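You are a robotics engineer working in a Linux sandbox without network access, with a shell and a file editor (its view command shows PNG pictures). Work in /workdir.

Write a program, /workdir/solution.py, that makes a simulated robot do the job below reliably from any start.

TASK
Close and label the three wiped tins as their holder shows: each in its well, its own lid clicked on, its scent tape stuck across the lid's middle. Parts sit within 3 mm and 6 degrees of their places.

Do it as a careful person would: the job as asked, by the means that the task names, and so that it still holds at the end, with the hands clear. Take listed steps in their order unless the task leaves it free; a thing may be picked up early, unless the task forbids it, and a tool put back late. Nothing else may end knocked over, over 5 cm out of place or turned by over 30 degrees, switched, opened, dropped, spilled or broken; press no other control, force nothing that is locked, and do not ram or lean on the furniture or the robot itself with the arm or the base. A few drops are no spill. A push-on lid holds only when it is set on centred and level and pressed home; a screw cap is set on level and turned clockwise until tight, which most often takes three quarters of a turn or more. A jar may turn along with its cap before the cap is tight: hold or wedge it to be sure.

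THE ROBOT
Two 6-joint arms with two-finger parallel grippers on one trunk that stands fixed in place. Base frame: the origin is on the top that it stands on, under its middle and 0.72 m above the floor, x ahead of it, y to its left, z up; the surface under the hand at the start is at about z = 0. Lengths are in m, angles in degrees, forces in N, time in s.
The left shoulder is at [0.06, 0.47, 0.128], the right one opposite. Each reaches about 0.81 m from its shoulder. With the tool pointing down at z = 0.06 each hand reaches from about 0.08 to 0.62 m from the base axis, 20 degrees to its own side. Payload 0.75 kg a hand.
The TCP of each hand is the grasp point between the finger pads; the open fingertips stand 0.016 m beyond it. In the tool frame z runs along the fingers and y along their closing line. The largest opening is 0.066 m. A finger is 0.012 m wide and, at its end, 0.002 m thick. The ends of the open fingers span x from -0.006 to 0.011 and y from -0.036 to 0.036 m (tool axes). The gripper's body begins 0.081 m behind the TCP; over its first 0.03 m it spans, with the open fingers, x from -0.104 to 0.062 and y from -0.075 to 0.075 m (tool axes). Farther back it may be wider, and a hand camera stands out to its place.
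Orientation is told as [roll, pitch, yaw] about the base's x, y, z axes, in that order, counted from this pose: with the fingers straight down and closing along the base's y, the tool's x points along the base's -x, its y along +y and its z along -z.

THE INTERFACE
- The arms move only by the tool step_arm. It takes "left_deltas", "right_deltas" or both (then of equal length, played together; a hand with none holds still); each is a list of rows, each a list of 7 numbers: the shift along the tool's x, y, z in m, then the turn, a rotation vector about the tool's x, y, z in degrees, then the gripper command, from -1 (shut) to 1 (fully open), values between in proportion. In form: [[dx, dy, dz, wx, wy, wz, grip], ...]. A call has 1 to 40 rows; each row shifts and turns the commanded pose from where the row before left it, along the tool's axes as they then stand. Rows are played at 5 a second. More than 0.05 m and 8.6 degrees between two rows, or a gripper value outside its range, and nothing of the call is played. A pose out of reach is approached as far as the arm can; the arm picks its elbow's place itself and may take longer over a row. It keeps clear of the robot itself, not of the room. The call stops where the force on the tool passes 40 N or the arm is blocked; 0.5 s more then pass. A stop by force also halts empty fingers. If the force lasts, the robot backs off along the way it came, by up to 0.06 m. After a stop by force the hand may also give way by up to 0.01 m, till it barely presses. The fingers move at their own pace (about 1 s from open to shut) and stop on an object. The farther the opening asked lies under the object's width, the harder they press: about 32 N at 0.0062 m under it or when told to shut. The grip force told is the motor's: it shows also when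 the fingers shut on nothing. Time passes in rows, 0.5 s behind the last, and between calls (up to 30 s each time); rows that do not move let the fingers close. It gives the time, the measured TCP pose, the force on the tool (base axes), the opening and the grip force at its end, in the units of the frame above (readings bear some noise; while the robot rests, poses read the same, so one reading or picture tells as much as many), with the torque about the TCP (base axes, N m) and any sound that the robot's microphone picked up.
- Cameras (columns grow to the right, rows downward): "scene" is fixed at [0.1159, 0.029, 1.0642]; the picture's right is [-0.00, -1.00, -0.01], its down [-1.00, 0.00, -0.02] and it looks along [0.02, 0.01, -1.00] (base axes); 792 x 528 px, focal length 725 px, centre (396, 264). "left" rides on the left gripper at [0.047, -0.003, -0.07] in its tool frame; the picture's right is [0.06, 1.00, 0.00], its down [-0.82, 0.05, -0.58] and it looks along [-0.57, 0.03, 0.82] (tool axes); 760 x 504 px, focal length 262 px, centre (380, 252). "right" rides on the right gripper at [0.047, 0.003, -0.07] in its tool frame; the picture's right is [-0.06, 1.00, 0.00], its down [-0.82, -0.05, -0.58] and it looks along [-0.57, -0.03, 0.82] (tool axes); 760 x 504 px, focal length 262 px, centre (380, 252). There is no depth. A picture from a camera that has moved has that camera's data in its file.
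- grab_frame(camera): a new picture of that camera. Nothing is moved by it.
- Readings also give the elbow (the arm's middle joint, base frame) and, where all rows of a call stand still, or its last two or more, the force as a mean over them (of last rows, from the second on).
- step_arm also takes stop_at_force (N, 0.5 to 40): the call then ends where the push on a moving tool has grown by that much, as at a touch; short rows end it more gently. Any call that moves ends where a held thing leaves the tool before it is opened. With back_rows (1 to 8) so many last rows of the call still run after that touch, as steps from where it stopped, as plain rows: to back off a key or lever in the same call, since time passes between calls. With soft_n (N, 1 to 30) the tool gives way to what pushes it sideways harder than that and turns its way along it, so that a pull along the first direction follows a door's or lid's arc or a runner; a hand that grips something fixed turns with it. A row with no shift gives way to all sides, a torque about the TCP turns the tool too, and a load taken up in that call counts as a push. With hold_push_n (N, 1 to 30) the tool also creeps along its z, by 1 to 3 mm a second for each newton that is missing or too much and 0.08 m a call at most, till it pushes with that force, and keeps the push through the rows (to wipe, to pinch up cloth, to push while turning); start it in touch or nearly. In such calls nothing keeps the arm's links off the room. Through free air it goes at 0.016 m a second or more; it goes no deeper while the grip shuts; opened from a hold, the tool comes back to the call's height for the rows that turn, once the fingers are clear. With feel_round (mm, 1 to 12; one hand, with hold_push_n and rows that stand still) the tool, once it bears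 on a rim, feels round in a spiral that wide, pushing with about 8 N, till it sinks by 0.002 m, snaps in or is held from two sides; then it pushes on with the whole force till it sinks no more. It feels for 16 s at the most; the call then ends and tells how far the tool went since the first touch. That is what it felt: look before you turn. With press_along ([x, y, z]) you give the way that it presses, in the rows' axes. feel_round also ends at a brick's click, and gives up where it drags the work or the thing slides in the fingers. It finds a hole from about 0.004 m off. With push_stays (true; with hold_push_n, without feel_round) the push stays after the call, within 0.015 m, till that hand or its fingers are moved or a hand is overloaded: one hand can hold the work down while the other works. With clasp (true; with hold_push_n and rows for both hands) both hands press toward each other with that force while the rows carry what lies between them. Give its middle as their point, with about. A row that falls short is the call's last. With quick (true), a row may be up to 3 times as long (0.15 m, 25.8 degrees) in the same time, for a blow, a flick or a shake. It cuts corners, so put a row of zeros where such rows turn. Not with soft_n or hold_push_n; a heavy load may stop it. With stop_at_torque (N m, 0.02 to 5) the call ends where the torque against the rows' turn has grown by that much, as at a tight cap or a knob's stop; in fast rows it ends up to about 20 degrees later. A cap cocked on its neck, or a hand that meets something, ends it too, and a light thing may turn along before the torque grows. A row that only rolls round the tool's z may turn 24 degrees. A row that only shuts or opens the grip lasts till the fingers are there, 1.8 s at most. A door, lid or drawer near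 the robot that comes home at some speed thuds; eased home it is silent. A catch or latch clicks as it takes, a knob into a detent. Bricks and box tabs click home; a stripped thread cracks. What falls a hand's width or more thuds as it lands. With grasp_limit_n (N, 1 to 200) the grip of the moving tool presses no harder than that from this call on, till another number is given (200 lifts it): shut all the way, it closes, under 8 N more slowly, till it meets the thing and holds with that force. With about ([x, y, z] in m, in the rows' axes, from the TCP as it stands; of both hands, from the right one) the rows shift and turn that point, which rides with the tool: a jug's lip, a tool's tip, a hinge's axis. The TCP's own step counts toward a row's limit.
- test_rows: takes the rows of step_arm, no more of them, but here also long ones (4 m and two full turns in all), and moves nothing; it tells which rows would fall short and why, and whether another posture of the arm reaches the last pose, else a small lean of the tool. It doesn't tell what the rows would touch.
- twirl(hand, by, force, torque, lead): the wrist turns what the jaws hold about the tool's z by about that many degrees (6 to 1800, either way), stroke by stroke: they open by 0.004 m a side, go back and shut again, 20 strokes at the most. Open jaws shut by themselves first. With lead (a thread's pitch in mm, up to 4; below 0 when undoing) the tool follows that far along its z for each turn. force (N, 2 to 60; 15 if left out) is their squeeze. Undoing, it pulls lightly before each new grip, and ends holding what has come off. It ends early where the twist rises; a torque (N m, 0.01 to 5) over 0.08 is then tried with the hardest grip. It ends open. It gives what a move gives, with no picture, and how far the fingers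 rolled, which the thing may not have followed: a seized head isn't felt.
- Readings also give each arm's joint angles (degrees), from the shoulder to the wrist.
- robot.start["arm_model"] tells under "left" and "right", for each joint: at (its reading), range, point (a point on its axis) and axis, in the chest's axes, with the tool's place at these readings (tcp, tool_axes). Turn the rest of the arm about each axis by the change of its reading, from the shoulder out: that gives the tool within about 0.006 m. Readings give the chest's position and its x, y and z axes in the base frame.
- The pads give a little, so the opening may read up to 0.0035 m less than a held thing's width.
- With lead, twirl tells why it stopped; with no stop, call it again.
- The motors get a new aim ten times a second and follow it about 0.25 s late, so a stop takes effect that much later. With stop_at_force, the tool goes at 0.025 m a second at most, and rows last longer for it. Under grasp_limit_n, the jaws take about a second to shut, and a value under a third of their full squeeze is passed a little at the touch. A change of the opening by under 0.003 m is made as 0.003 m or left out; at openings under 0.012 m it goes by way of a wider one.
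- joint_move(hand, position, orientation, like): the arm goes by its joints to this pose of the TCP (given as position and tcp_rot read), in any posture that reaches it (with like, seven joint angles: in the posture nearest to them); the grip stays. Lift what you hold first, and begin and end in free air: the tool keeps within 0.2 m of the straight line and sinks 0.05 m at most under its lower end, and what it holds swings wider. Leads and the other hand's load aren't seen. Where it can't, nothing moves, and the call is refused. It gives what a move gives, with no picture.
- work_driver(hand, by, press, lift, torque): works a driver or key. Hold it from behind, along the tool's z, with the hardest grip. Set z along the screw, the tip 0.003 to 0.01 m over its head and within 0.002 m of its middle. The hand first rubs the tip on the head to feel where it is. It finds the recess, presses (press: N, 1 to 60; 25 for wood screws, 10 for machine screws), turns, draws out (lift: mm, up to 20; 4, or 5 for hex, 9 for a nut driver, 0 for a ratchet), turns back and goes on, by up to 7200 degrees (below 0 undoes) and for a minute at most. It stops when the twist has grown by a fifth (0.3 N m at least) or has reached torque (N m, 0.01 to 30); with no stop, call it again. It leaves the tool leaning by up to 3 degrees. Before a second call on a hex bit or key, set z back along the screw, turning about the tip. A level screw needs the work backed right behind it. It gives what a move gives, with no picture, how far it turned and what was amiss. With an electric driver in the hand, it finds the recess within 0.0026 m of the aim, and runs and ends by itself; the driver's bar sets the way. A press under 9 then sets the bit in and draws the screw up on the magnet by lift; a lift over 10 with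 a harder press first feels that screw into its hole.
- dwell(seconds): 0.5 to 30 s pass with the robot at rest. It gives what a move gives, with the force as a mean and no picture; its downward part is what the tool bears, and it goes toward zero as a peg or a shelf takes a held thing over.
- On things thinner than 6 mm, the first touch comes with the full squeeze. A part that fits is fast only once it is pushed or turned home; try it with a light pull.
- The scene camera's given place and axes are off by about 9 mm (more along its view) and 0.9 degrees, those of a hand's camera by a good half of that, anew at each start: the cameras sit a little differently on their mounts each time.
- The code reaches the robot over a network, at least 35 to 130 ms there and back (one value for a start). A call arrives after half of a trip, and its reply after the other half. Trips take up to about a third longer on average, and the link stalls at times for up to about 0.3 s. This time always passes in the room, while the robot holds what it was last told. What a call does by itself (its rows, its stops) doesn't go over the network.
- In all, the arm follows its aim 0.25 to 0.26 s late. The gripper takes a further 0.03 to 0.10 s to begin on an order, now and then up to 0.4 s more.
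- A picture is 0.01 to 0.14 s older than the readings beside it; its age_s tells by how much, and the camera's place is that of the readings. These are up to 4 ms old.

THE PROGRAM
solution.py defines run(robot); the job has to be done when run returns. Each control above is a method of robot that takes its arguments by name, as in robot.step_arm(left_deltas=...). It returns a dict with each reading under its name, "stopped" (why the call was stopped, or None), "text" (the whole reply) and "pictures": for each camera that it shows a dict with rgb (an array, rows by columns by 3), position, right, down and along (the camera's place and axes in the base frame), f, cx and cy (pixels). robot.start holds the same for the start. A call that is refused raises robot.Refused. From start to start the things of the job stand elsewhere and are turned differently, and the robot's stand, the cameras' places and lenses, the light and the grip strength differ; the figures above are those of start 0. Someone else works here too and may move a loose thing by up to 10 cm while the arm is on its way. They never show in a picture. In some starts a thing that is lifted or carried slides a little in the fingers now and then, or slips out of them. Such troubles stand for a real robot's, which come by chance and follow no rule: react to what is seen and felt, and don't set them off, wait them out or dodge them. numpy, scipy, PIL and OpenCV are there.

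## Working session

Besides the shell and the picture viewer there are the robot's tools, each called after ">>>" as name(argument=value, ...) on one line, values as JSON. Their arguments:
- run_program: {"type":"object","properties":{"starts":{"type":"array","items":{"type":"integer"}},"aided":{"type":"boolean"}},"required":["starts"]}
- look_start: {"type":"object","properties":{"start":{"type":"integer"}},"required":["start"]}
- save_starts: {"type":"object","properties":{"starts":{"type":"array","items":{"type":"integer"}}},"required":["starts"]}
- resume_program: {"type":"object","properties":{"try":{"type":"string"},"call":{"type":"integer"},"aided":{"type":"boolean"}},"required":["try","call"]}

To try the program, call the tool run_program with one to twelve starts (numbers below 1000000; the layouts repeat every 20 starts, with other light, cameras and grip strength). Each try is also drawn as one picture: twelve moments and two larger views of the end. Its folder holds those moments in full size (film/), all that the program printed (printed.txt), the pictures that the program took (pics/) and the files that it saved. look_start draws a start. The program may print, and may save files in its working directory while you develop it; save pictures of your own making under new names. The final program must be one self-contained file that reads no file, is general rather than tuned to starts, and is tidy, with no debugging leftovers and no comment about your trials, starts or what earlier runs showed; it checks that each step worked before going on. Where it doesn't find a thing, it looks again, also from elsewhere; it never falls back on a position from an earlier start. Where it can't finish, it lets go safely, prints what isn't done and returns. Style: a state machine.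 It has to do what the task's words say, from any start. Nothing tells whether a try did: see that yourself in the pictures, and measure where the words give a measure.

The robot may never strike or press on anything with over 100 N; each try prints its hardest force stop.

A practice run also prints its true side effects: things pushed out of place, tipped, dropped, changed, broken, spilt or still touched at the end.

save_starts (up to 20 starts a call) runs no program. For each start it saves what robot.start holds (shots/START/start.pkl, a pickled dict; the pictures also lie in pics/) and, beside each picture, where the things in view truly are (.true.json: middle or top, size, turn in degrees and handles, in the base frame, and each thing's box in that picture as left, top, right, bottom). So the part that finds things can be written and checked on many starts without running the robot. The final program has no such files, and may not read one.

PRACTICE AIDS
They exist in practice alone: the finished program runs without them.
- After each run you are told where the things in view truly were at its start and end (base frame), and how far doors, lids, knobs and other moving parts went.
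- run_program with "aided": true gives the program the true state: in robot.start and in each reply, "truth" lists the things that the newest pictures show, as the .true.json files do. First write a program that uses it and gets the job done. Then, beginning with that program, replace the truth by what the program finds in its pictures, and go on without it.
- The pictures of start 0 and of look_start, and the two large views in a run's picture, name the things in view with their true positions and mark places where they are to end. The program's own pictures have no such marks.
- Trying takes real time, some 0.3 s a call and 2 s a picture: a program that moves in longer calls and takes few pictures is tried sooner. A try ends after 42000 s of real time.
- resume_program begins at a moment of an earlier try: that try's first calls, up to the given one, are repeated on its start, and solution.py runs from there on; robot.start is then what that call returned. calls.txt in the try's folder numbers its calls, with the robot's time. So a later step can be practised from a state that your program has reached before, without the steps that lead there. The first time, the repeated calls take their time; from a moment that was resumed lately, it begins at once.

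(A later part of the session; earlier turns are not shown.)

>>> run_program(starts=[200,201,202,203,204,205,206,207,208,209])

```text
start 200: the program ran to its end; ended at 645 s after 482 calls; force stops 0; side effects: none; picture: runs/044_start200/film.png
truly, at the start (base frame, m): tin holder middle [0.263, 0.105, 0.011], turned -88.0 degrees; wiped tin middle [0.339, 0.393, 0.023], turned -86.0 degrees; scent tape middle [0.253, -0.18, 0.07], turned 5.0 degrees; wiped tin middle [0.344, 0.317, 0.023], turned -86.0 degrees; scent tape middle [0.249, -0.084, 0.07], turned -2.0 degrees; wiped tin middle [0.334, 0.469, 0.023], turned -86.0 degrees; scent tape middle [0.251, -0.132, 0.07], turned 3.0 degrees; push lid middle [0.264, 0.312, 0.01], turned -86.0 degrees; push lid middle [0.254, 0.464, 0.01], turned -86.0 degrees; push lid middle [0.259, 0.388, 0.01], turned -86.0 degrees; tape block middle [0.279, -0.131, 0.035], turned -88.0 degrees; paper tissue middle [0.415, -0.087, 0.0], its own corners [[0.343, -0.073, 0.0], [0.397, -0.158, 0.0], [0.487, -0.101, 0.0], [0.433, -0.016, 0.0]], 100% lying open; crumpled tissue middle [0.355, 0.224, 0.009], its own corners [[0.328, 0.26, 0.006], [0.334, 0.197, 0.0], [0.382, 0.194, 0.0], [0.376, 0.249, 0.001]], 61% lying open; scale light button middle [0.462, 0.033, 0.024], slid to -0.0 (shut 0.0, open 0.001); lighter middle [0.444, 0.268, 0.006], turned -60.0 degrees; spoon middle [0.34, -0.285, 0.009], turned 6.0 degrees
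truly, at the end (base frame, m): tin holder middle [0.263, 0.105, 0.011], turned -88.0 degrees; wiped tin middle [0.273, 0.184, 0.029], turned -90.0 degrees; scent tape middle [0.274, 0.184, 0.05], turned 58.0 degrees; wiped tin middle [0.276, 0.104, 0.029], turned -132.0 degrees; scent tape middle [0.277, 0.104, 0.05], turned 46.0 degrees; wiped tin middle [0.28, 0.024, 0.029], turned -135.0 degrees; scent tape middle [0.279, 0.024, 0.05], turned 45.0 degrees; push lid middle [0.273, 0.184, 0.044], turned -93.0 degrees; push lid middle [0.276, 0.104, 0.044], turned -114.0 degrees; push lid middle [0.28, 0.024, 0.044], turned -129.0 degrees; enamel tray middle [0.299, 0.39, 0.005], turned -86.0 degrees; fresh tissue middle [0.329, -0.4, 0.001], its own corners [[0.281, -0.345, 0.001], [0.27, -0.444, 0.0], [0.373, -0.455, 0.0], [0.382, -0.355, 0.0]], 100% lying open; spoon middle [0.34, -0.285, 0.009], turned 6.0 degrees; probe thermometer middle [0.501, 0.43, 0.009], turned 22.0 degrees; tin lid middle [0.495, -0.4, 0.049], turned -50.0 degrees; crumpled tissue middle [0.355, 0.224, 0.009], its own corners [[0.328, 0.26, 0.006], [0.334, 0.197, 0.0], [0.382, 0.194, 0.0], [0.376, 0.249, 0.001]], 61% lying open
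truly, parts that move: scale light button slides from 0 (shut) to 1 (open) mm: -0 at the start, -0 to -0 on the way, -0 at the end; lighter button slides from 0 (shut) to 4 (open) mm: -0 at the start, -0 to -0 on the way, -0 at the end; scale power button slides from 0 (shut) to 1 (open) mm: -0 at the start, -0 to -0 on the way, -0 at the end; scale tare button slides from 0 (shut) to 1 (open) mm: -0 at the start, -0 to -0 on the way, -0 at the end; thermometer power button slides from 0 (shut) to 1 (open) mm: -0 at the start, -0 to -0 on the way, -0 at the end; thermometer hold button slides from 0 (shut) to 1 (open) mm: -0 at the start, -0 to -0 on the way, -0 at the end

start 201: the program ran to its end; ended at 625 s after 475 calls; force stops 0; side effects: none; picture: runs/044_start201/film.png
truly, at the start (base frame, m): tin holder middle [0.256, 0.071, 0.011], turned -82.0 degrees; wiped tin middle [0.329, 0.396, 0.023], turned -95.0 degrees; scent tape middle [0.244, -0.202, 0.07], turned 8.0 degrees; wiped tin middle [0.323, 0.32, 0.023], turned -95.0 degrees; scent tape middle [0.236, -0.107, 0.07], turned 1.0 degrees; wiped tin middle [0.335, 0.472, 0.023], turned -95.0 degrees; scent tape middle [0.24, -0.154, 0.07], turned 6.0 degrees; push lid middle [0.243, 0.326, 0.01], turned -95.0 degrees; push lid middle [0.255, 0.478, 0.01], turned -95.0 degrees; push lid middle [0.249, 0.402, 0.01], turned -95.0 degrees; tape block middle [0.267, -0.152, 0.035], turned -85.0 degrees; paper tissue middle [0.415, -0.087, 0.0], its own corners [[0.343, -0.074, 0.0], [0.397, -0.158, 0.0], [0.487, -0.101, 0.0], [0.433, -0.017, 0.0]], 100% lying open; spoon middle [0.34, -0.285, 0.009], turned 6.0 degrees; scale light button middle [0.462, 0.033, 0.024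], slid to -0.0 (shut 0.0, open 0.001); crumpled tissue middle [0.355, 0.224, 0.009], its own corners [[0.328, 0.26, 0.006], [0.334, 0.197, 0.0], [0.382, 0.194, 0.0], [0.376, 0.249, 0.001]], 61% lying open; rag middle [0.5, -0.025, 0.009], its own corners [[0.454, 0.008, 0.005], [0.473, -0.056, 0.001], [0.539, -0.059, 0.005], [0.538, 0.007, 0.006]], 56% lying open
truly, at the end (base frame, m): tin holder middle [0.256, 0.07, 0.011], turned -82.0 degrees; wiped tin middle [0.258, 0.151, 0.029], turned -93.0 degrees; scent tape middle [0.258, 0.152, 0.05], turned 74.0 degrees; wiped tin middle [0.269, 0.071, 0.029], turned -140.0 degrees; scent tape middle [0.268, 0.072, 0.05], turned 45.0 degrees; wiped tin middle [0.28, -0.008, 0.029], turned -143.0 degrees; scent tape middle [0.28, -0.008, 0.05], turned 45.0 degrees; push lid middle [0.258, 0.151, 0.044], turned -106.0 degrees; push lid middle [0.269, 0.071, 0.044], turned -109.0 degrees; push lid middle [0.28, -0.008, 0.044], turned -145.0 degrees; enamel tray middle [0.289, 0.399, 0.005], turned -95.0 degrees; fresh tissue middle [0.329, -0.4, 0.001], its own corners [[0.28, -0.345, 0.001], [0.27, -0.444, 0.0], [0.373, -0.455, 0.0], [0.382, -0.356, 0.0]], 100% lying open; spoon middle [0.34, -0.285, 0.009], turned 6.0 degrees; probe thermometer middle [0.501, 0.43, 0.009], turned 22.0 degrees; tin lid middle [0.495, -0.4, 0.049], turned -50.0 degrees; crumpled tissue middle [0.355, 0.224, 0.009], its own corners [[0.328, 0.26, 0.006], [0.334, 0.197, 0.0], [0.382, 0.194, 0.0], [0.376, 0.249, 0.001]], 61% lying open
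truly, parts that move: scale light button slides from 0 (shut) to 1 (open) mm: -0 at the start, -0 to -0 on the way, -0 at the end; scale power button slides from 0 (shut) to 1 (open) mm: -0 at the start, -0 to -0 on the way, -0 at the end; scale tare button slides from 0 (shut) to 1 (open) mm: -0 at the start, -0 to -0 on the way, -0 at the end; lighter button slides from 0 (shut) to 4 (open) mm: -0 at the start, -0 to -0 on the way, -0 at the end; thermometer power button slides from 0 (shut) to 1 (open) mm: -0 at the start, -0 to -0 on the way, -0 at the end; thermometer hold button slides from 0 (shut) to 1 (open) mm: -0 at the start, -0 to -0 on the way, -0 at the end

start 202: the program ran to its end; ended at 617 s after 477 calls; force stops 0; side effects: none; picture: runs/044_start202/film.png
truly, at the start (base frame, m): tin holder middle [0.217, 0.053, 0.011], turned -90.0 degrees; wiped tin middle [0.287, 0.345, 0.023], turned -92.0 degrees; scent tape middle [0.2, -0.24, 0.07], turned 17.0 degrees; wiped tin middle [0.284, 0.269, 0.023], turned -92.0 degrees; scent tape middle [0.176, -0.148, 0.07], turned 10.0 degrees; wiped tin middle [0.289, 0.421, 0.023], turned -92.0 degrees; scent tape middle [0.188, -0.194, 0.07], turned 15.0 degrees; push lid middle [0.204, 0.272, 0.01], turned -92.0 degrees; push lid middle [0.209, 0.424, 0.01], turned -92.0 degrees; push lid middle [0.207, 0.348, 0.01], turned -92.0 degrees; crumpled tissue middle [0.305, 0.174, 0.009], its own corners [[0.278, 0.21, 0.006], [0.284, 0.147, 0.0], [0.332, 0.144, 0.0], [0.326, 0.199, 0.001]], 61% lying open; tape block middle [0.214, -0.187, 0.035], turned -76.0 degrees; paper tissue middle [0.365, -0.137, 0.0], its own corners [[0.293, -0.124, 0.0], [0.347, -0.208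, 0.0], [0.436, -0.151, 0.0], [0.383, -0.067, 0.0]], 100% lying open; lighter middle [0.394, 0.218, 0.006], turned -60.0 degrees; lighter button middle [0.417, 0.19, 0.006], slid to -0.0 (shut 0.0, open 0.004); wooden stick middle [0.486, 0.178, 0.046], turned -148.0 degrees
truly, at the end (base frame, m): tin holder middle [0.218, 0.052, 0.011], turned -90.0 degrees; wiped tin middle [0.231, 0.131, 0.029], turned -105.0 degrees; scent tape middle [0.232, 0.131, 0.05], turned 75.0 degrees; wiped tin middle [0.232, 0.051, 0.029], turned -140.0 degrees; scent tape middle [0.231, 0.052, 0.05], turned 90.0 degrees; wiped tin middle [0.232, -0.029, 0.029], turned -146.0 degrees; scent tape middle [0.231, -0.028, 0.05], turned 43.0 degrees; push lid middle [0.231, 0.131, 0.044], turned -108.0 degrees; push lid middle [0.232, 0.051, 0.044], turned -128.0 degrees; push lid middle [0.232, -0.029, 0.044], turned -146.0 degrees; fresh tissue middle [0.279, -0.45, 0.001], its own corners [[0.23, -0.395, 0.001], [0.22, -0.494, 0.0], [0.323, -0.505, 0.0], [0.332, -0.406, 0.0]], 100% lying open; enamel tray middle [0.247, 0.347, 0.005], turned -92.0 degrees; spoon middle [0.29, -0.335, 0.009], turned 6.0 degrees; tin lid middle [0.445, -0.45, 0.049], turned -50.0 degrees; probe thermometer middle [0.451, 0.38, 0.009], turned 22.0 degrees; empty tin middle [0.445, -0.45, 0.027], turned -50.0 degrees
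truly, parts that move: lighter button slides from 0 (shut) to 4 (open) mm: -0 at the start, -0 to -0 on the way, -0 at the end; scale power button slides from 0 (shut) to 1 (open) mm: -0 at the start, -0 to -0 on the way, -0 at the end; scale tare button slides from 0 (shut) to 1 (open) mm: -0 at the start, -0 to -0 on the way, -0 at the end; scale light button slides from 0 (shut) to 1 (open) mm: -0 at the start, -0 to -0 on the way, -0 at the end; thermometer power button slides from 0 (shut) to 1 (open) mm: -0 at the start, -0 to -0 on the way, -0 at the end; thermometer hold button slides from 0 (shut) to 1 (open) mm: -0 at the start, -0 to -0 on the way, -0 at the end

start 203: the program ran to its end; ended at 628 s after 491 calls; force stops 0; side effects: none; picture: runs/044_start203/film.png
truly, at the start (base frame, m): tin holder middle [0.204, 0.037, 0.011], turned -92.0 degrees; wiped tin middle [0.288, 0.35, 0.023], turned -90.0 degrees; scent tape middle [0.205, -0.256, 0.07], turned 6.0 degrees; wiped tin middle [0.288, 0.274, 0.023], turned -90.0 degrees; scent tape middle [0.199, -0.16, 0.07], turned -1.0 degrees; wiped tin middle [0.288, 0.426, 0.023], turned -90.0 degrees; scent tape middle [0.202, -0.208, 0.07], turned 4.0 degrees; push lid middle [0.208, 0.274, 0.01], turned -90.0 degrees; push lid middle [0.208, 0.426, 0.01], turned -90.0 degrees; push lid middle [0.208, 0.35, 0.01], turned -90.0 degrees; crumpled tissue middle [0.305, 0.174, 0.009], its own corners [[0.278, 0.21, 0.006], [0.284, 0.147, 0.0], [0.332, 0.144, 0.0], [0.326, 0.199, 0.001]], 61% lying open; tape block middle [0.23, -0.207, 0.035], turned -87.0 degrees; paper tissue middle [0.365, -0.137, 0.0], its own corners [[0.293, -0.124, 0.0], [0.347, -0.208, 0.0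], [0.436, -0.151, 0.0], [0.383, -0.067, 0.0]], 100% lying open; wooden stick middle [0.484, 0.103, 0.046], turned -108.0 degrees; lighter button middle [0.417, 0.19, 0.006], slid to -0.0 (shut 0.0, open 0.004); steel pitcher middle [0.511, -0.169, 0.05], turned -55.0 degrees
truly, at the end (base frame, m): tin holder middle [0.204, 0.037, 0.011], turned -92.0 degrees; wiped tin middle [0.219, 0.116, 0.029], turned -110.0 degrees; scent tape middle [0.22, 0.116, 0.05], turned 70.0 degrees; wiped tin middle [0.217, 0.035, 0.029], turned -142.0 degrees; scent tape middle [0.217, 0.036, 0.05], turned 59.0 degrees; wiped tin middle [0.214, -0.044, 0.029], turned -150.0 degrees; scent tape middle [0.214, -0.043, 0.05], turned 42.0 degrees; push lid middle [0.219, 0.116, 0.044], turned -112.0 degrees; push lid middle [0.217, 0.035, 0.044], turned -128.0 degrees; push lid middle [0.214, -0.044, 0.044], turned -147.0 degrees; fresh tissue middle [0.279, -0.45, 0.001], its own corners [[0.23, -0.395, 0.001], [0.22, -0.494, 0.0], [0.323, -0.505, 0.0], [0.332, -0.406, 0.0]], 100% lying open; enamel tray middle [0.248, 0.35, 0.005], turned -90.0 degrees; spoon middle [0.29, -0.335, 0.009], turned 6.0 degrees; tin lid middle [0.445, -0.45, 0.049], turned -50.0 degrees; probe thermometer middle [0.451, 0.38, 0.009], turned 22.0 degrees; tape block middle [0.231, -0.207, 0.035], turned -87.0 degrees
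truly, parts that move: lighter button slides from 0 (shut) to 4 (open) mm: -0 at the start, -0 to -0 on the way, -0 at the end; scale power button slides from 0 (shut) to 1 (open) mm: -0 at the start, -0 to -0 on the way, -0 at the end; scale tare button slides from 0 (shut) to 1 (open) mm: -0 at the start, -0 to -0 on the way, -0 at the end; scale light button slides from 0 (shut) to 1 (open) mm: -0 at the start, -0 to -0 on the way, -0 at the end; thermometer power button slides from 0 (shut) to 1 (open) mm: -0 at the start, -0 to -0 on the way, -0 at the end; thermometer hold button slides from 0 (shut) to 1 (open) mm: -0 at the start, -0 to -0 on the way, -0 at the end

start 204: the program ran to its end; ended at 666 s after 515 calls; force stops 0; side effects: none; picture: runs/044_start204/film.png
truly, at the start (base frame, m): tin holder middle [0.214, 0.055, 0.011], turned -88.0 degrees; wiped tin middle [0.281, 0.34, 0.023], turned -93.0 degrees; scent tape middle [0.2, -0.232, 0.07], turned 8.0 degrees; wiped tin middle [0.276, 0.264, 0.023], turned -93.0 degrees; scent tape middle [0.192, -0.136, 0.07], turned 1.0 degrees; wiped tin middle [0.285, 0.416, 0.023], turned -93.0 degrees; scent tape middle [0.196, -0.184, 0.07], turned 6.0 degrees; push lid middle [0.196, 0.269, 0.01], turned -93.0 degrees; push lid middle [0.205, 0.421, 0.01], turned -93.0 degrees; push lid middle [0.201, 0.345, 0.01], turned -93.0 degrees; tape block middle [0.224, -0.182, 0.035], turned -85.0 degrees; crumpled tissue middle [0.305, 0.174, 0.009], its own corners [[0.278, 0.21, 0.006], [0.284, 0.147, 0.0], [0.332, 0.144, 0.0], [0.326, 0.199, 0.001]], 61% lying open; wooden stick middle [0.484, 0.103, 0.046], turned -108.0 degrees; wooden stick middle [0.486, 0.178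, 0.046], turned -148.0 degrees; scale power button middle [0.407, 0.017, 0.024], slid to -0.0 (shut 0.0, open 0.001); lighter button middle [0.417, 0.19, 0.006], slid to -0.0 (shut 0.0, open 0.004)
truly, at the end (base frame, m): tin holder middle [0.215, 0.055, 0.011], turned -88.0 degrees; wiped tin middle [0.225, 0.134, 0.029], turned -111.0 degrees; scent tape middle [0.224, 0.135, 0.05], turned 86.0 degrees; wiped tin middle [0.227, 0.054, 0.029], turned -146.0 degrees; scent tape middle [0.227, 0.054, 0.05], turned 89.0 degrees; wiped tin middle [0.23, -0.025, 0.029], turned -148.0 degrees; scent tape middle [0.231, -0.026, 0.05], turned 88.0 degrees; push lid middle [0.225, 0.134, 0.044], turned -111.0 degrees; push lid middle [0.227, 0.054, 0.044], turned -130.0 degrees; push lid middle [0.23, -0.025, 0.044], turned -148.0 degrees; fresh tissue middle [0.279, -0.45, 0.001], its own corners [[0.23, -0.395, 0.001], [0.22, -0.494, 0.0], [0.323, -0.505, 0.0], [0.332, -0.406, 0.0]], 100% lying open; enamel tray middle [0.241, 0.342, 0.005], turned -93.0 degrees; spoon middle [0.29, -0.335, 0.009], turned 6.0 degrees; tin lid middle [0.445, -0.45, 0.049], turned -50.0 degrees; probe thermometer middle [0.451, 0.38, 0.009], turned 22.0 degrees; saucepan middle [0.38, 0.57, 0.065], turned -102.0 degrees
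truly, parts that move: scale power button slides from 0 (shut) to 1 (open) mm: -0 at the start, -0 to -0 on the way, -0 at the end; lighter button slides from 0 (shut) to 4 (open) mm: -0 at the start, -0 to -0 on the way, -0 at the end; scale tare button slides from 0 (shut) to 1 (open) mm: -0 at the start, -0 to -0 on the way, -0 at the end; scale light button slides from 0 (shut) to 1 (open) mm: -0 at the start, -0 to -0 on the way, -0 at the end; thermometer power button slides from 0 (shut) to 1 (open) mm: -0 at the start, -0 to -0 on the way, -0 at the end; thermometer hold button slides from 0 (shut) to 1 (open) mm: -0 at the start, -0 to -0 on the way, -0 at the end

start 205: the program ran to its end; ended at 596 s after 464 calls; force stops 0; side effects: none; picture: runs/044_start205/film.png
truly, at the start (base frame, m): tin holder middle [0.259, 0.157, 0.011], turned -85.0 degrees; wiped tin middle [0.329, 0.463, 0.023], turned -89.0 degrees; scent tape middle [0.247, -0.128, 0.07], turned 17.0 degrees; wiped tin middle [0.331, 0.387, 0.023], turned -89.0 degrees; scent tape middle [0.224, -0.035, 0.07], turned 10.0 degrees; wiped tin middle [0.328, 0.539, 0.023], turned -89.0 degrees; scent tape middle [0.235, -0.081, 0.07], turned 15.0 degrees; push lid middle [0.251, 0.385, 0.01], turned -89.0 degrees; push lid middle [0.248, 0.537, 0.01], turned -89.0 degrees; push lid middle [0.249, 0.461, 0.01], turned -89.0 degrees; tape block middle [0.262, -0.074, 0.035], turned -76.0 degrees; paper tissue middle [0.415, -0.037, 0.0], its own corners [[0.343, -0.024, 0.0], [0.397, -0.108, 0.0], [0.487, -0.051, 0.0], [0.433, 0.033, 0.0]], 100% lying open; scale light button middle [0.462, 0.083, 0.024], slid to -0.0 (shut 0.0, open 0.001); scale tare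 button middle [0.46, 0.1, 0.024], slid to -0.0 (shut 0.0, open 0.001); scale power button middle [0.457, 0.117, 0.024], slid to -0.0 (shut 0.0, open 0.001); rag middle [0.5, 0.025, 0.009], its own corners [[0.454, 0.058, 0.005], [0.473, -0.006, 0.001], [0.539, -0.009, 0.005], [0.538, 0.057, 0.006]], 56% lying open
truly, at the end (base frame, m): tin holder middle [0.259, 0.156, 0.011], turned -86.0 degrees; wiped tin middle [0.266, 0.235, 0.029], turned -88.0 degrees; scent tape middle [0.267, 0.236, 0.05], turned 58.0 degrees; scent tape middle [0.271, 0.156, 0.05], turned 55.0 degrees; wiped tin middle [0.278, 0.076, 0.029], turned -137.0 degrees; scent tape middle [0.278, 0.077, 0.05], turned 37.0 degrees; push lid middle [0.266, 0.235, 0.044], turned -93.0 degrees; push lid middle [0.272, 0.156, 0.044], turned -115.0 degrees; push lid middle [0.278, 0.076, 0.044], turned -134.0 degrees; enamel tray middle [0.289, 0.462, 0.005], turned -89.0 degrees; fresh tissue middle [0.329, -0.35, 0.001], its own corners [[0.28, -0.295, 0.001], [0.27, -0.394, 0.0], [0.373, -0.405, 0.0], [0.382, -0.306, 0.0]], 100% lying open; crumpled tissue middle [0.355, 0.274, 0.009], its own corners [[0.328, 0.31, 0.006], [0.334, 0.247, 0.0], [0.382, 0.244, 0.0], [0.376, 0.299, 0.001]], 61% lying open; probe thermometer middle [0.501, 0.48, 0.009], turned 22.0 degrees; tin lid middle [0.455, 0.396, 0.006], turned -90.0 degrees; lighter middle [0.444, 0.318, 0.006], turned -60.0 degrees; tin lid middle [0.495, -0.35, 0.049], turned -50.0 degrees
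truly, parts that move: scale light button slides from 0 (shut) to 1 (open) mm: -0 at the start, -0 to -0 on the way, -0 at the end; scale tare button slides from 0 (shut) to 1 (open) mm: -0 at the start, -0 to -0 on the way, -0 at the end; scale power button slides from 0 (shut) to 1 (open) mm: -0 at the start, -0 to -0 on the way, -0 at the end; lighter button slides from 0 (shut) to 4 (open) mm: -0 at the start, -0 to -0 on the way, -0 at the end; thermometer power button slides from 0 (shut) to 1 (open) mm: -0 at the start, -0 to -0 on the way, -0 at the end; thermometer hold button slides from 0 (shut) to 1 (open) mm: -0 at the start, -0 to -0 on the way, -0 at the end

start 206: the program ran to its end; ended at 647 s after 505 calls; force stops 0; side effects: none; picture: runs/044_start206/film.png
truly, at the start (base frame, m): tin holder middle [0.256, 0.119, 0.011], turned -91.0 degrees; wiped tin middle [0.334, 0.402, 0.023], turned -85.0 degrees; scent tape middle [0.209, -0.175, 0.07], turned -21.0 degrees; wiped tin middle [0.341, 0.326, 0.023], turned -85.0 degrees; scent tape middle [0.248, -0.087, 0.07], turned -28.0 degrees; wiped tin middle [0.327, 0.478, 0.023], turned -85.0 degrees; scent tape middle [0.228, -0.131, 0.07], turned -23.0 degrees; push lid middle [0.261, 0.319, 0.01], turned -85.0 degrees; push lid middle [0.247, 0.47, 0.01], turned -85.0 degrees; push lid middle [0.254, 0.395, 0.01], turned -85.0 degrees; tape block middle [0.253, -0.142, 0.035], turned -114.0 degrees; paper tissue middle [0.415, -0.087, 0.0], its own corners [[0.343, -0.074, 0.0], [0.397, -0.158, 0.0], [0.487, -0.101, 0.0], [0.433, -0.017, 0.0]], 100% lying open; scale light button middle [0.462, 0.033, 0.024], slid to -0.0 (shut 0.0, open 0.001); scale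 tare button middle [0.46, 0.05, 0.024], slid to -0.0 (shut 0.0, open 0.001); rag middle [0.5, -0.025, 0.009], its own corners [[0.454, 0.008, 0.005], [0.473, -0.056, 0.001], [0.539, -0.059, 0.005], [0.538, 0.007, 0.006]], 56% lying open; crumpled tissue middle [0.355, 0.224, 0.009], its own corners [[0.328, 0.26, 0.006], [0.334, 0.197, 0.0], [0.382, 0.194, 0.0], [0.376, 0.249, 0.001]], 61% lying open
truly, at the end (base frame, m): tin holder middle [0.257, 0.117, 0.011], turned -92.0 degrees; wiped tin middle [0.272, 0.196, 0.029], turned -86.0 degrees; scent tape middle [0.272, 0.196, 0.05], turned 77.0 degrees; wiped tin middle [0.271, 0.116, 0.029], turned -128.0 degrees; scent tape middle [0.27, 0.117, 0.05], turned 88.0 degrees; wiped tin middle [0.268, 0.036, 0.029], turned -135.0 degrees; scent tape middle [0.269, 0.037, 0.05], turned 87.0 degrees; push lid middle [0.272, 0.196, 0.044], turned -102.0 degrees; push lid middle [0.271, 0.116, 0.044], turned -128.0 degrees; push lid middle [0.268, 0.036, 0.044], turned -133.0 degrees; enamel tray middle [0.294, 0.398, 0.005], turned -85.0 degrees; fresh tissue middle [0.329, -0.4, 0.001], its own corners [[0.28, -0.345, 0.001], [0.27, -0.444, 0.0], [0.373, -0.455, 0.0], [0.382, -0.356, 0.0]], 100% lying open; spoon middle [0.34, -0.285, 0.009], turned 6.0 degrees; probe thermometer middle [0.501, 0.43, 0.009], turned 22.0 degrees; tin lid middle [0.495, -0.4, 0.049], turned -50.0 degrees; crumpled tissue middle [0.355, 0.224, 0.009], its own corners [[0.328, 0.26, 0.006], [0.334, 0.197, 0.0], [0.382, 0.194, 0.0], [0.376, 0.249, 0.001]], 61% lying open
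truly, parts that move: scale light button slides from 0 (shut) to 1 (open) mm: -0 at the start, -0 to -0 on the way, -0 at the end; scale tare button slides from 0 (shut) to 1 (open) mm: -0 at the start, -0 to -0 on the way, -0 at the end; lighter button slides from 0 (shut) to 4 (open) mm: -0 at the start, -0 to -0 on the way, -0 at the end; scale power button slides from 0 (shut) to 1 (open) mm: -0 at the start, -0 to -0 on the way, -0 at the end; thermometer power button slides from 0 (shut) to 1 (open) mm: -0 at the start, -0 to -0 on the way, -0 at the end; thermometer hold button slides from 0 (shut) to 1 (open) mm: -0 at the start, -0 to -0 on the way, -0 at the end

start 207: the program ran to its end; ended at 642 s after 469 calls; force stops 0; side effects: none; picture: runs/044_start207/film.png
truly, at the start (base frame, m): tin holder middle [0.21, 0.055, 0.011], turned -90.0 degrees; wiped tin middle [0.293, 0.337, 0.023], turned -91.0 degrees; scent tape middle [0.201, -0.215, 0.07], turned -1.0 degrees; wiped tin middle [0.292, 0.261, 0.023], turned -91.0 degrees; scent tape middle [0.208, -0.119, 0.07], turned -8.0 degrees; wiped tin middle [0.294, 0.413, 0.023], turned -91.0 degrees; scent tape middle [0.204, -0.167, 0.07], turned -3.0 degrees; push lid middle [0.212, 0.262, 0.01], turned -91.0 degrees; push lid middle [0.214, 0.414, 0.01], turned -91.0 degrees; push lid middle [0.213, 0.338, 0.01], turned -91.0 degrees; tape block middle [0.232, -0.169, 0.035], turned -94.0 degrees; crumpled tissue middle [0.305, 0.174, 0.009], its own corners [[0.278, 0.21, 0.006], [0.284, 0.147, 0.0], [0.332, 0.144, 0.0], [0.326, 0.199, 0.001]], 61% lying open; wooden stick middle [0.486, 0.178, 0.046], turned -148.0 degrees; wooden stick middle [0.484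, 0.103, 0.046], turned -108.0 degrees; lighter middle [0.394, 0.218, 0.006], turned -60.0 degrees; lighter button middle [0.417, 0.19, 0.006], slid to -0.0 (shut 0.0, open 0.004)
truly, at the end (base frame, m): tin holder middle [0.21, 0.055, 0.011], turned -90.0 degrees; wiped tin middle [0.224, 0.134, 0.029], turned -109.0 degrees; scent tape middle [0.223, 0.136, 0.05], turned 91.0 degrees; wiped tin middle [0.224, 0.054, 0.029], turned -144.0 degrees; scent tape middle [0.224, 0.055, 0.05], turned 88.0 degrees; wiped tin middle [0.224, -0.026, 0.029], turned -144.0 degrees; scent tape middle [0.223, -0.026, 0.05], turned 93.0 degrees; push lid middle [0.224, 0.134, 0.044], turned -107.0 degrees; push lid middle [0.224, 0.054, 0.044], turned -114.0 degrees; push lid middle [0.224, -0.026, 0.044], turned -144.0 degrees; fresh tissue middle [0.279, -0.45, 0.001], its own corners [[0.231, -0.395, 0.001], [0.22, -0.494, 0.0], [0.323, -0.505, 0.0], [0.332, -0.405, 0.0]], 100% lying open; enamel tray middle [0.253, 0.337, 0.005], turned -91.0 degrees; spoon middle [0.29, -0.335, 0.009], turned 6.0 degrees; tin lid middle [0.445, -0.45, 0.049], turned -50.0 degrees; probe thermometer middle [0.451, 0.38, 0.009], turned 22.0 degrees; empty tin middle [0.445, -0.45, 0.027], turned -50.0 degrees
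truly, parts that move: lighter button slides from 0 (shut) to 4 (open) mm: -0 at the start, -0 to -0 on the way, -0 at the end; scale power button slides from 0 (shut) to 1 (open) mm: -0 at the start, -0 to -0 on the way, -0 at the end; scale tare button slides from 0 (shut) to 1 (open) mm: -0 at the start, -0 to -0 on the way, -0 at the end; scale light button slides from 0 (shut) to 1 (open) mm: -0 at the start, -0 to -0 on the way, -0 at the end; thermometer power button slides from 0 (shut) to 1 (open) mm: -0 at the start, -0 to -0 on the way, -0 at the end; thermometer hold button slides from 0 (shut) to 1 (open) mm: -0 at the start, -0 to -0 on the way, -0 at the end

start 208: the program ran to its end; ended at 653 s after 480 calls; force stops 0; side effects: none; picture: runs/044_start208/film.png
truly, at the start (base frame, m): tin holder middle [0.207, 0.065, 0.011], turned -88.0 degrees; wiped tin middle [0.294, 0.353, 0.023], turned -89.0 degrees; scent tape middle [0.209, -0.256, 0.07], turned 6.0 degrees; wiped tin middle [0.295, 0.277, 0.023], turned -89.0 degrees; scent tape middle [0.204, -0.16, 0.07], turned -1.0 degrees; wiped tin middle [0.293, 0.429, 0.023], turned -89.0 degrees; scent tape middle [0.206, -0.208, 0.07], turned 4.0 degrees; push lid middle [0.215, 0.276, 0.01], turned -89.0 degrees; push lid middle [0.213, 0.428, 0.01], turned -89.0 degrees; push lid middle [0.214, 0.352, 0.01], turned -89.0 degrees; scale power button middle [0.407, 0.017, 0.024], slid to -0.0 (shut 0.0, open 0.001); wooden stick middle [0.484, 0.103, 0.046], turned -108.0 degrees; scale tare button middle [0.41, 0.0, 0.024], slid to -0.0 (shut 0.0, open 0.001); crumpled tissue middle [0.305, 0.174, 0.009], its own corners [[0.278, 0.21, 0.006], [0.284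, 0.147, 0.0], [0.332, 0.144, 0.0], [0.326, 0.199, 0.001]], 61% lying open; scale light button middle [0.412, -0.017, 0.024], slid to -0.0 (shut 0.0, open 0.001); wooden stick middle [0.486, 0.178, 0.046], turned -148.0 degrees
truly, at the end (base frame, m): tin holder middle [0.207, 0.064, 0.011], turned -88.0 degrees; wiped tin middle [0.218, 0.146, 0.029], turned -108.0 degrees; scent tape middle [0.217, 0.147, 0.05], turned 89.0 degrees; wiped tin middle [0.22, 0.066, 0.029], turned -143.0 degrees; scent tape middle [0.219, 0.067, 0.05], turned 90.0 degrees; wiped tin middle [0.223, -0.014, 0.029], turned -143.0 degrees; scent tape middle [0.222, -0.014, 0.05], turned 90.0 degrees; push lid middle [0.218, 0.146, 0.044], turned -108.0 degrees; push lid middle [0.22, 0.066, 0.044], turned -127.0 degrees; push lid middle [0.223, -0.014, 0.044], turned -144.0 degrees; fresh tissue middle [0.279, -0.45, 0.001], its own corners [[0.23, -0.395, 0.001], [0.22, -0.494, 0.0], [0.323, -0.505, 0.0], [0.332, -0.406, 0.0]], 100% lying open; enamel tray middle [0.254, 0.352, 0.005], turned -89.0 degrees; spoon middle [0.29, -0.335, 0.009], turned 6.0 degrees; tin lid middle [0.445, -0.45, 0.049], turned -50.0 degrees; probe thermometer middle [0.451, 0.38, 0.009], turned 22.0 degrees; empty tin middle [0.445, -0.45, 0.027], turned -50.0 degrees
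truly, parts that move: scale power button slides from 0 (shut) to 1 (open) mm: -0 at the start, -0 to -0 on the way, -0 at the end; scale tare button slides from 0 (shut) to 1 (open) mm: -0 at the start, -0 to -0 on the way, -0 at the end; scale light button slides from 0 (shut) to 1 (open) mm: -0 at the start, -0 to -0 on the way, -0 at the end; thermometer power button slides from 0 (shut) to 1 (open) mm: -0 at the start, -0 to -0 on the way, -0 at the end; lighter button slides from 0 (shut) to 4 (open) mm: -0 at the start, -0 to -0 on the way, -0 at the end; thermometer hold button slides from 0 (shut) to 1 (open) mm: -0 at the start, -0 to -0 on the way, -0 at the end

start 209: the program ran to its end; ended at 604 s after 466 calls; force stops 0; side effects: none; picture: runs/044_start209/film.png
truly, at the start (base frame, m): tin holder middle [0.205, 0.083, 0.011], turned -89.0 degrees; wiped tin middle [0.295, 0.417, 0.023], turned -91.0 degrees; scent tape middle [0.194, -0.197, 0.07], turned 10.0 degrees; wiped tin middle [0.294, 0.341, 0.023], turned -91.0 degrees; scent tape middle [0.183, -0.102, 0.07], turned 3.0 degrees; wiped tin middle [0.297, 0.493, 0.023], turned -91.0 degrees; scent tape middle [0.189, -0.15, 0.07], turned 8.0 degrees; push lid middle [0.214, 0.343, 0.01], turned -91.0 degrees; push lid middle [0.217, 0.495, 0.01], turned -91.0 degrees; push lid middle [0.215, 0.419, 0.01], turned -91.0 degrees; crumpled tissue middle [0.305, 0.224, 0.009], its own corners [[0.278, 0.26, 0.006], [0.284, 0.197, 0.0], [0.332, 0.194, 0.0], [0.326, 0.249, 0.001]], 61% lying open; paper tissue middle [0.365, -0.087, 0.0], its own corners [[0.293, -0.073, 0.0], [0.347, -0.158, 0.0], [0.437, -0.101, 0.0], [0.383, -0.016, 0.0]], 100% lying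 open; lighter middle [0.394, 0.268, 0.006], turned -60.0 degrees; tape block middle [0.216, -0.146, 0.035], turned -83.0 degrees; lighter button middle [0.417, 0.24, 0.006], slid to -0.0 (shut 0.0, open 0.004); wooden stick middle [0.486, 0.228, 0.046], turned -148.0 degrees
truly, at the end (base frame, m): tin holder middle [0.206, 0.082, 0.011], turned -89.0 degrees; wiped tin middle [0.217, 0.161, 0.029], turned -107.0 degrees; scent tape middle [0.217, 0.162, 0.05], turned 88.0 degrees; wiped tin middle [0.219, 0.081, 0.029], turned -143.0 degrees; scent tape middle [0.219, 0.081, 0.05], turned 89.0 degrees; wiped tin middle [0.221, 0.002, 0.029], turned -148.0 degrees; scent tape middle [0.221, 0.002, 0.05], turned 59.0 degrees; push lid middle [0.217, 0.161, 0.044], turned -108.0 degrees; push lid middle [0.219, 0.081, 0.044], turned 173.0 degrees; push lid middle [0.221, 0.002, 0.044], turned -145.0 degrees; enamel tray middle [0.254, 0.416, 0.005], turned -91.0 degrees; fresh tissue middle [0.279, -0.4, 0.001], its own corners [[0.231, -0.345, 0.001], [0.22, -0.444, 0.0], [0.323, -0.455, 0.0], [0.332, -0.355, 0.0]], 100% lying open; probe thermometer middle [0.451, 0.43, 0.009], turned 22.0 degrees; tin lid middle [0.445, -0.4, 0.049], turned -50.0 degrees; spoon middle [0.29, -0.285, 0.009], turned 6.0 degrees; tin lid middle [0.404, 0.346, 0.006], turned -90.0 degrees
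truly, parts that move: lighter button slides from 0 (shut) to 4 (open) mm: -0 at the start, -0 to -0 on the way, -0 at the end; scale tare button slides from 0 (shut) to 1 (open) mm: -0 at the start, -0 to -0 on the way, -0 at the end; scale light button slides from 0 (shut) to 1 (open) mm: -0 at the start, -0 to -0 on the way, -0 at the end; scale power button slides from 0 (shut) to 1 (open) mm: -0 at the start, -0 to -0 on the way, -0 at the end; thermometer power button slides from 0 (shut) to 1 (open) mm: -0 at the start, -0 to -0 on the way, -0 at the end; thermometer hold button slides from 0 (shut) to 1 (open) mm: -0 at the start, -0 to -0 on the way, -0 at the end
```

```bash
cd /workdir && for d in runs/044_*; do echo "$d: $(cat $d/printed.txt | head -5)"; done; ls runs/044_start200 runs/044_start200/film; ls runs/044_start200/pics | tail -5
```

```text
runs/044_start200: 
runs/044_start201: 
runs/044_start202: 
runs/044_start203: 
runs/044_start204: 
runs/044_start205: 
runs/044_start206: 
runs/044_start207: 
runs/044_start208: 
runs/044_start209: 
runs/044_start200:
calls.txt
film
film.png
pics
printed.txt
solution.py

runs/044_start200/film:
00_0s.png
01_35s.png
02_59s.png
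03_96s.png
04_120s.png
05_168s.png
06_208s.png
07_290s.png
08_359s.png
09_481s.png
10_562s.png
11_645s.png
500_left.png
502_left.json
502_left.png
526_left.json
526_left.png
```

View /workdir/runs/044_start200/film.png

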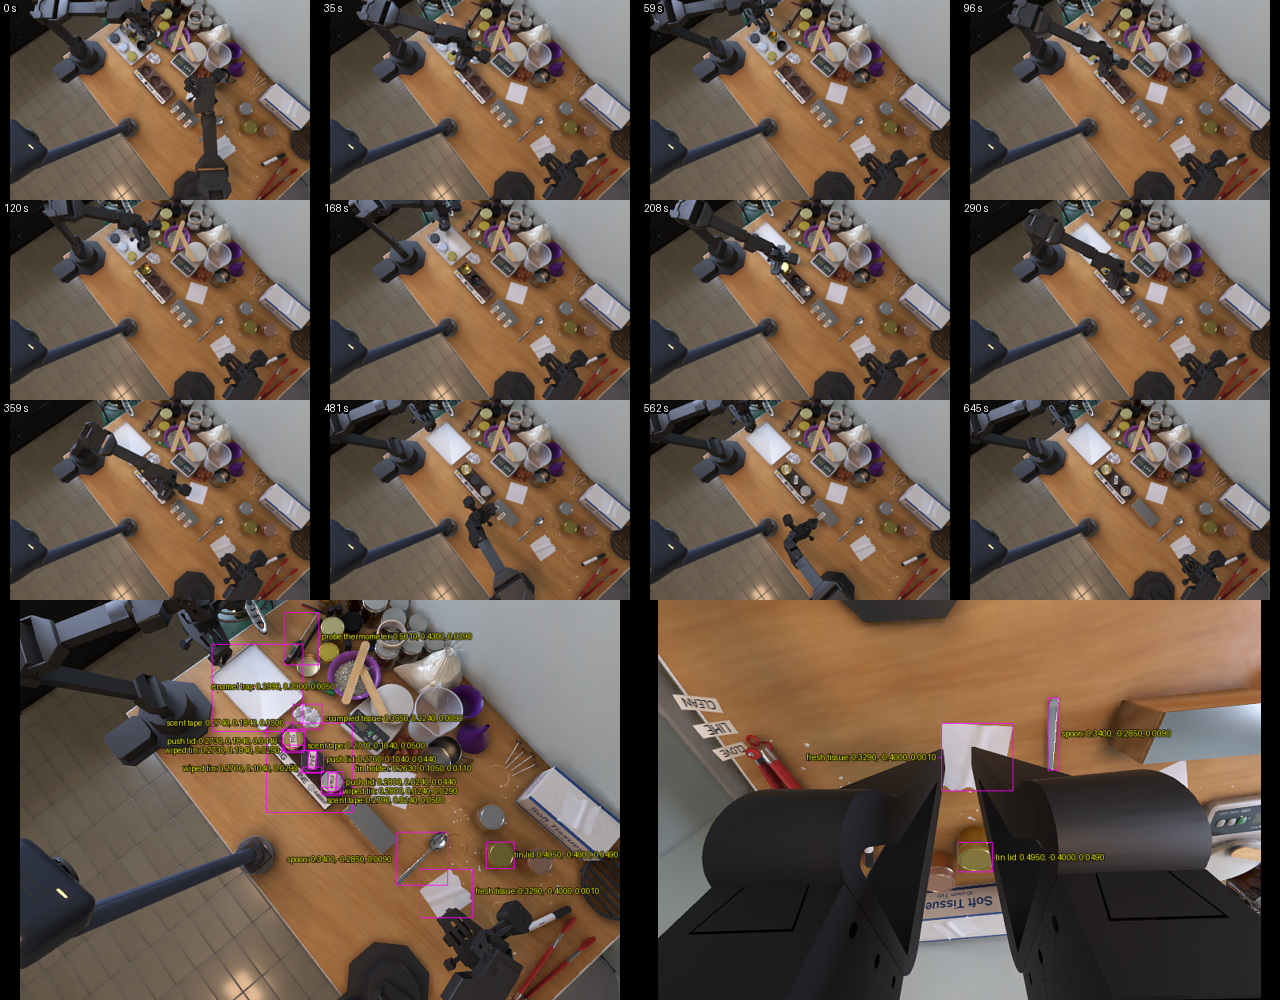

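```bash
cd /workdir && mkdir -p tmp && cat > dev/last.py <<'E'
import sys,glob,cv2,numpy as np
ims=[]
for d in sorted(glob.glob(f'/workdir/runs/{sys.argv[1]}_*')):
    f=sorted(glob.glob(d+'/pics/*_left.png'))[-1]
    im=cv2.imread(f)[0:400,60:700]
    cv2.putText(im,d[-3:],(5,25),0,0.9,(0,255,255),2); ims.append(im)
while len(ims)%3: ims.append(ims[0]*0)
cv2.imwrite('/workdir/tmp/last.png',np.vstack([np.hstack(ims[i:i+3]) for i in range(0,len(ims),3)]))
E
python3 dev/last.py 044
```

```text
(no output)
```

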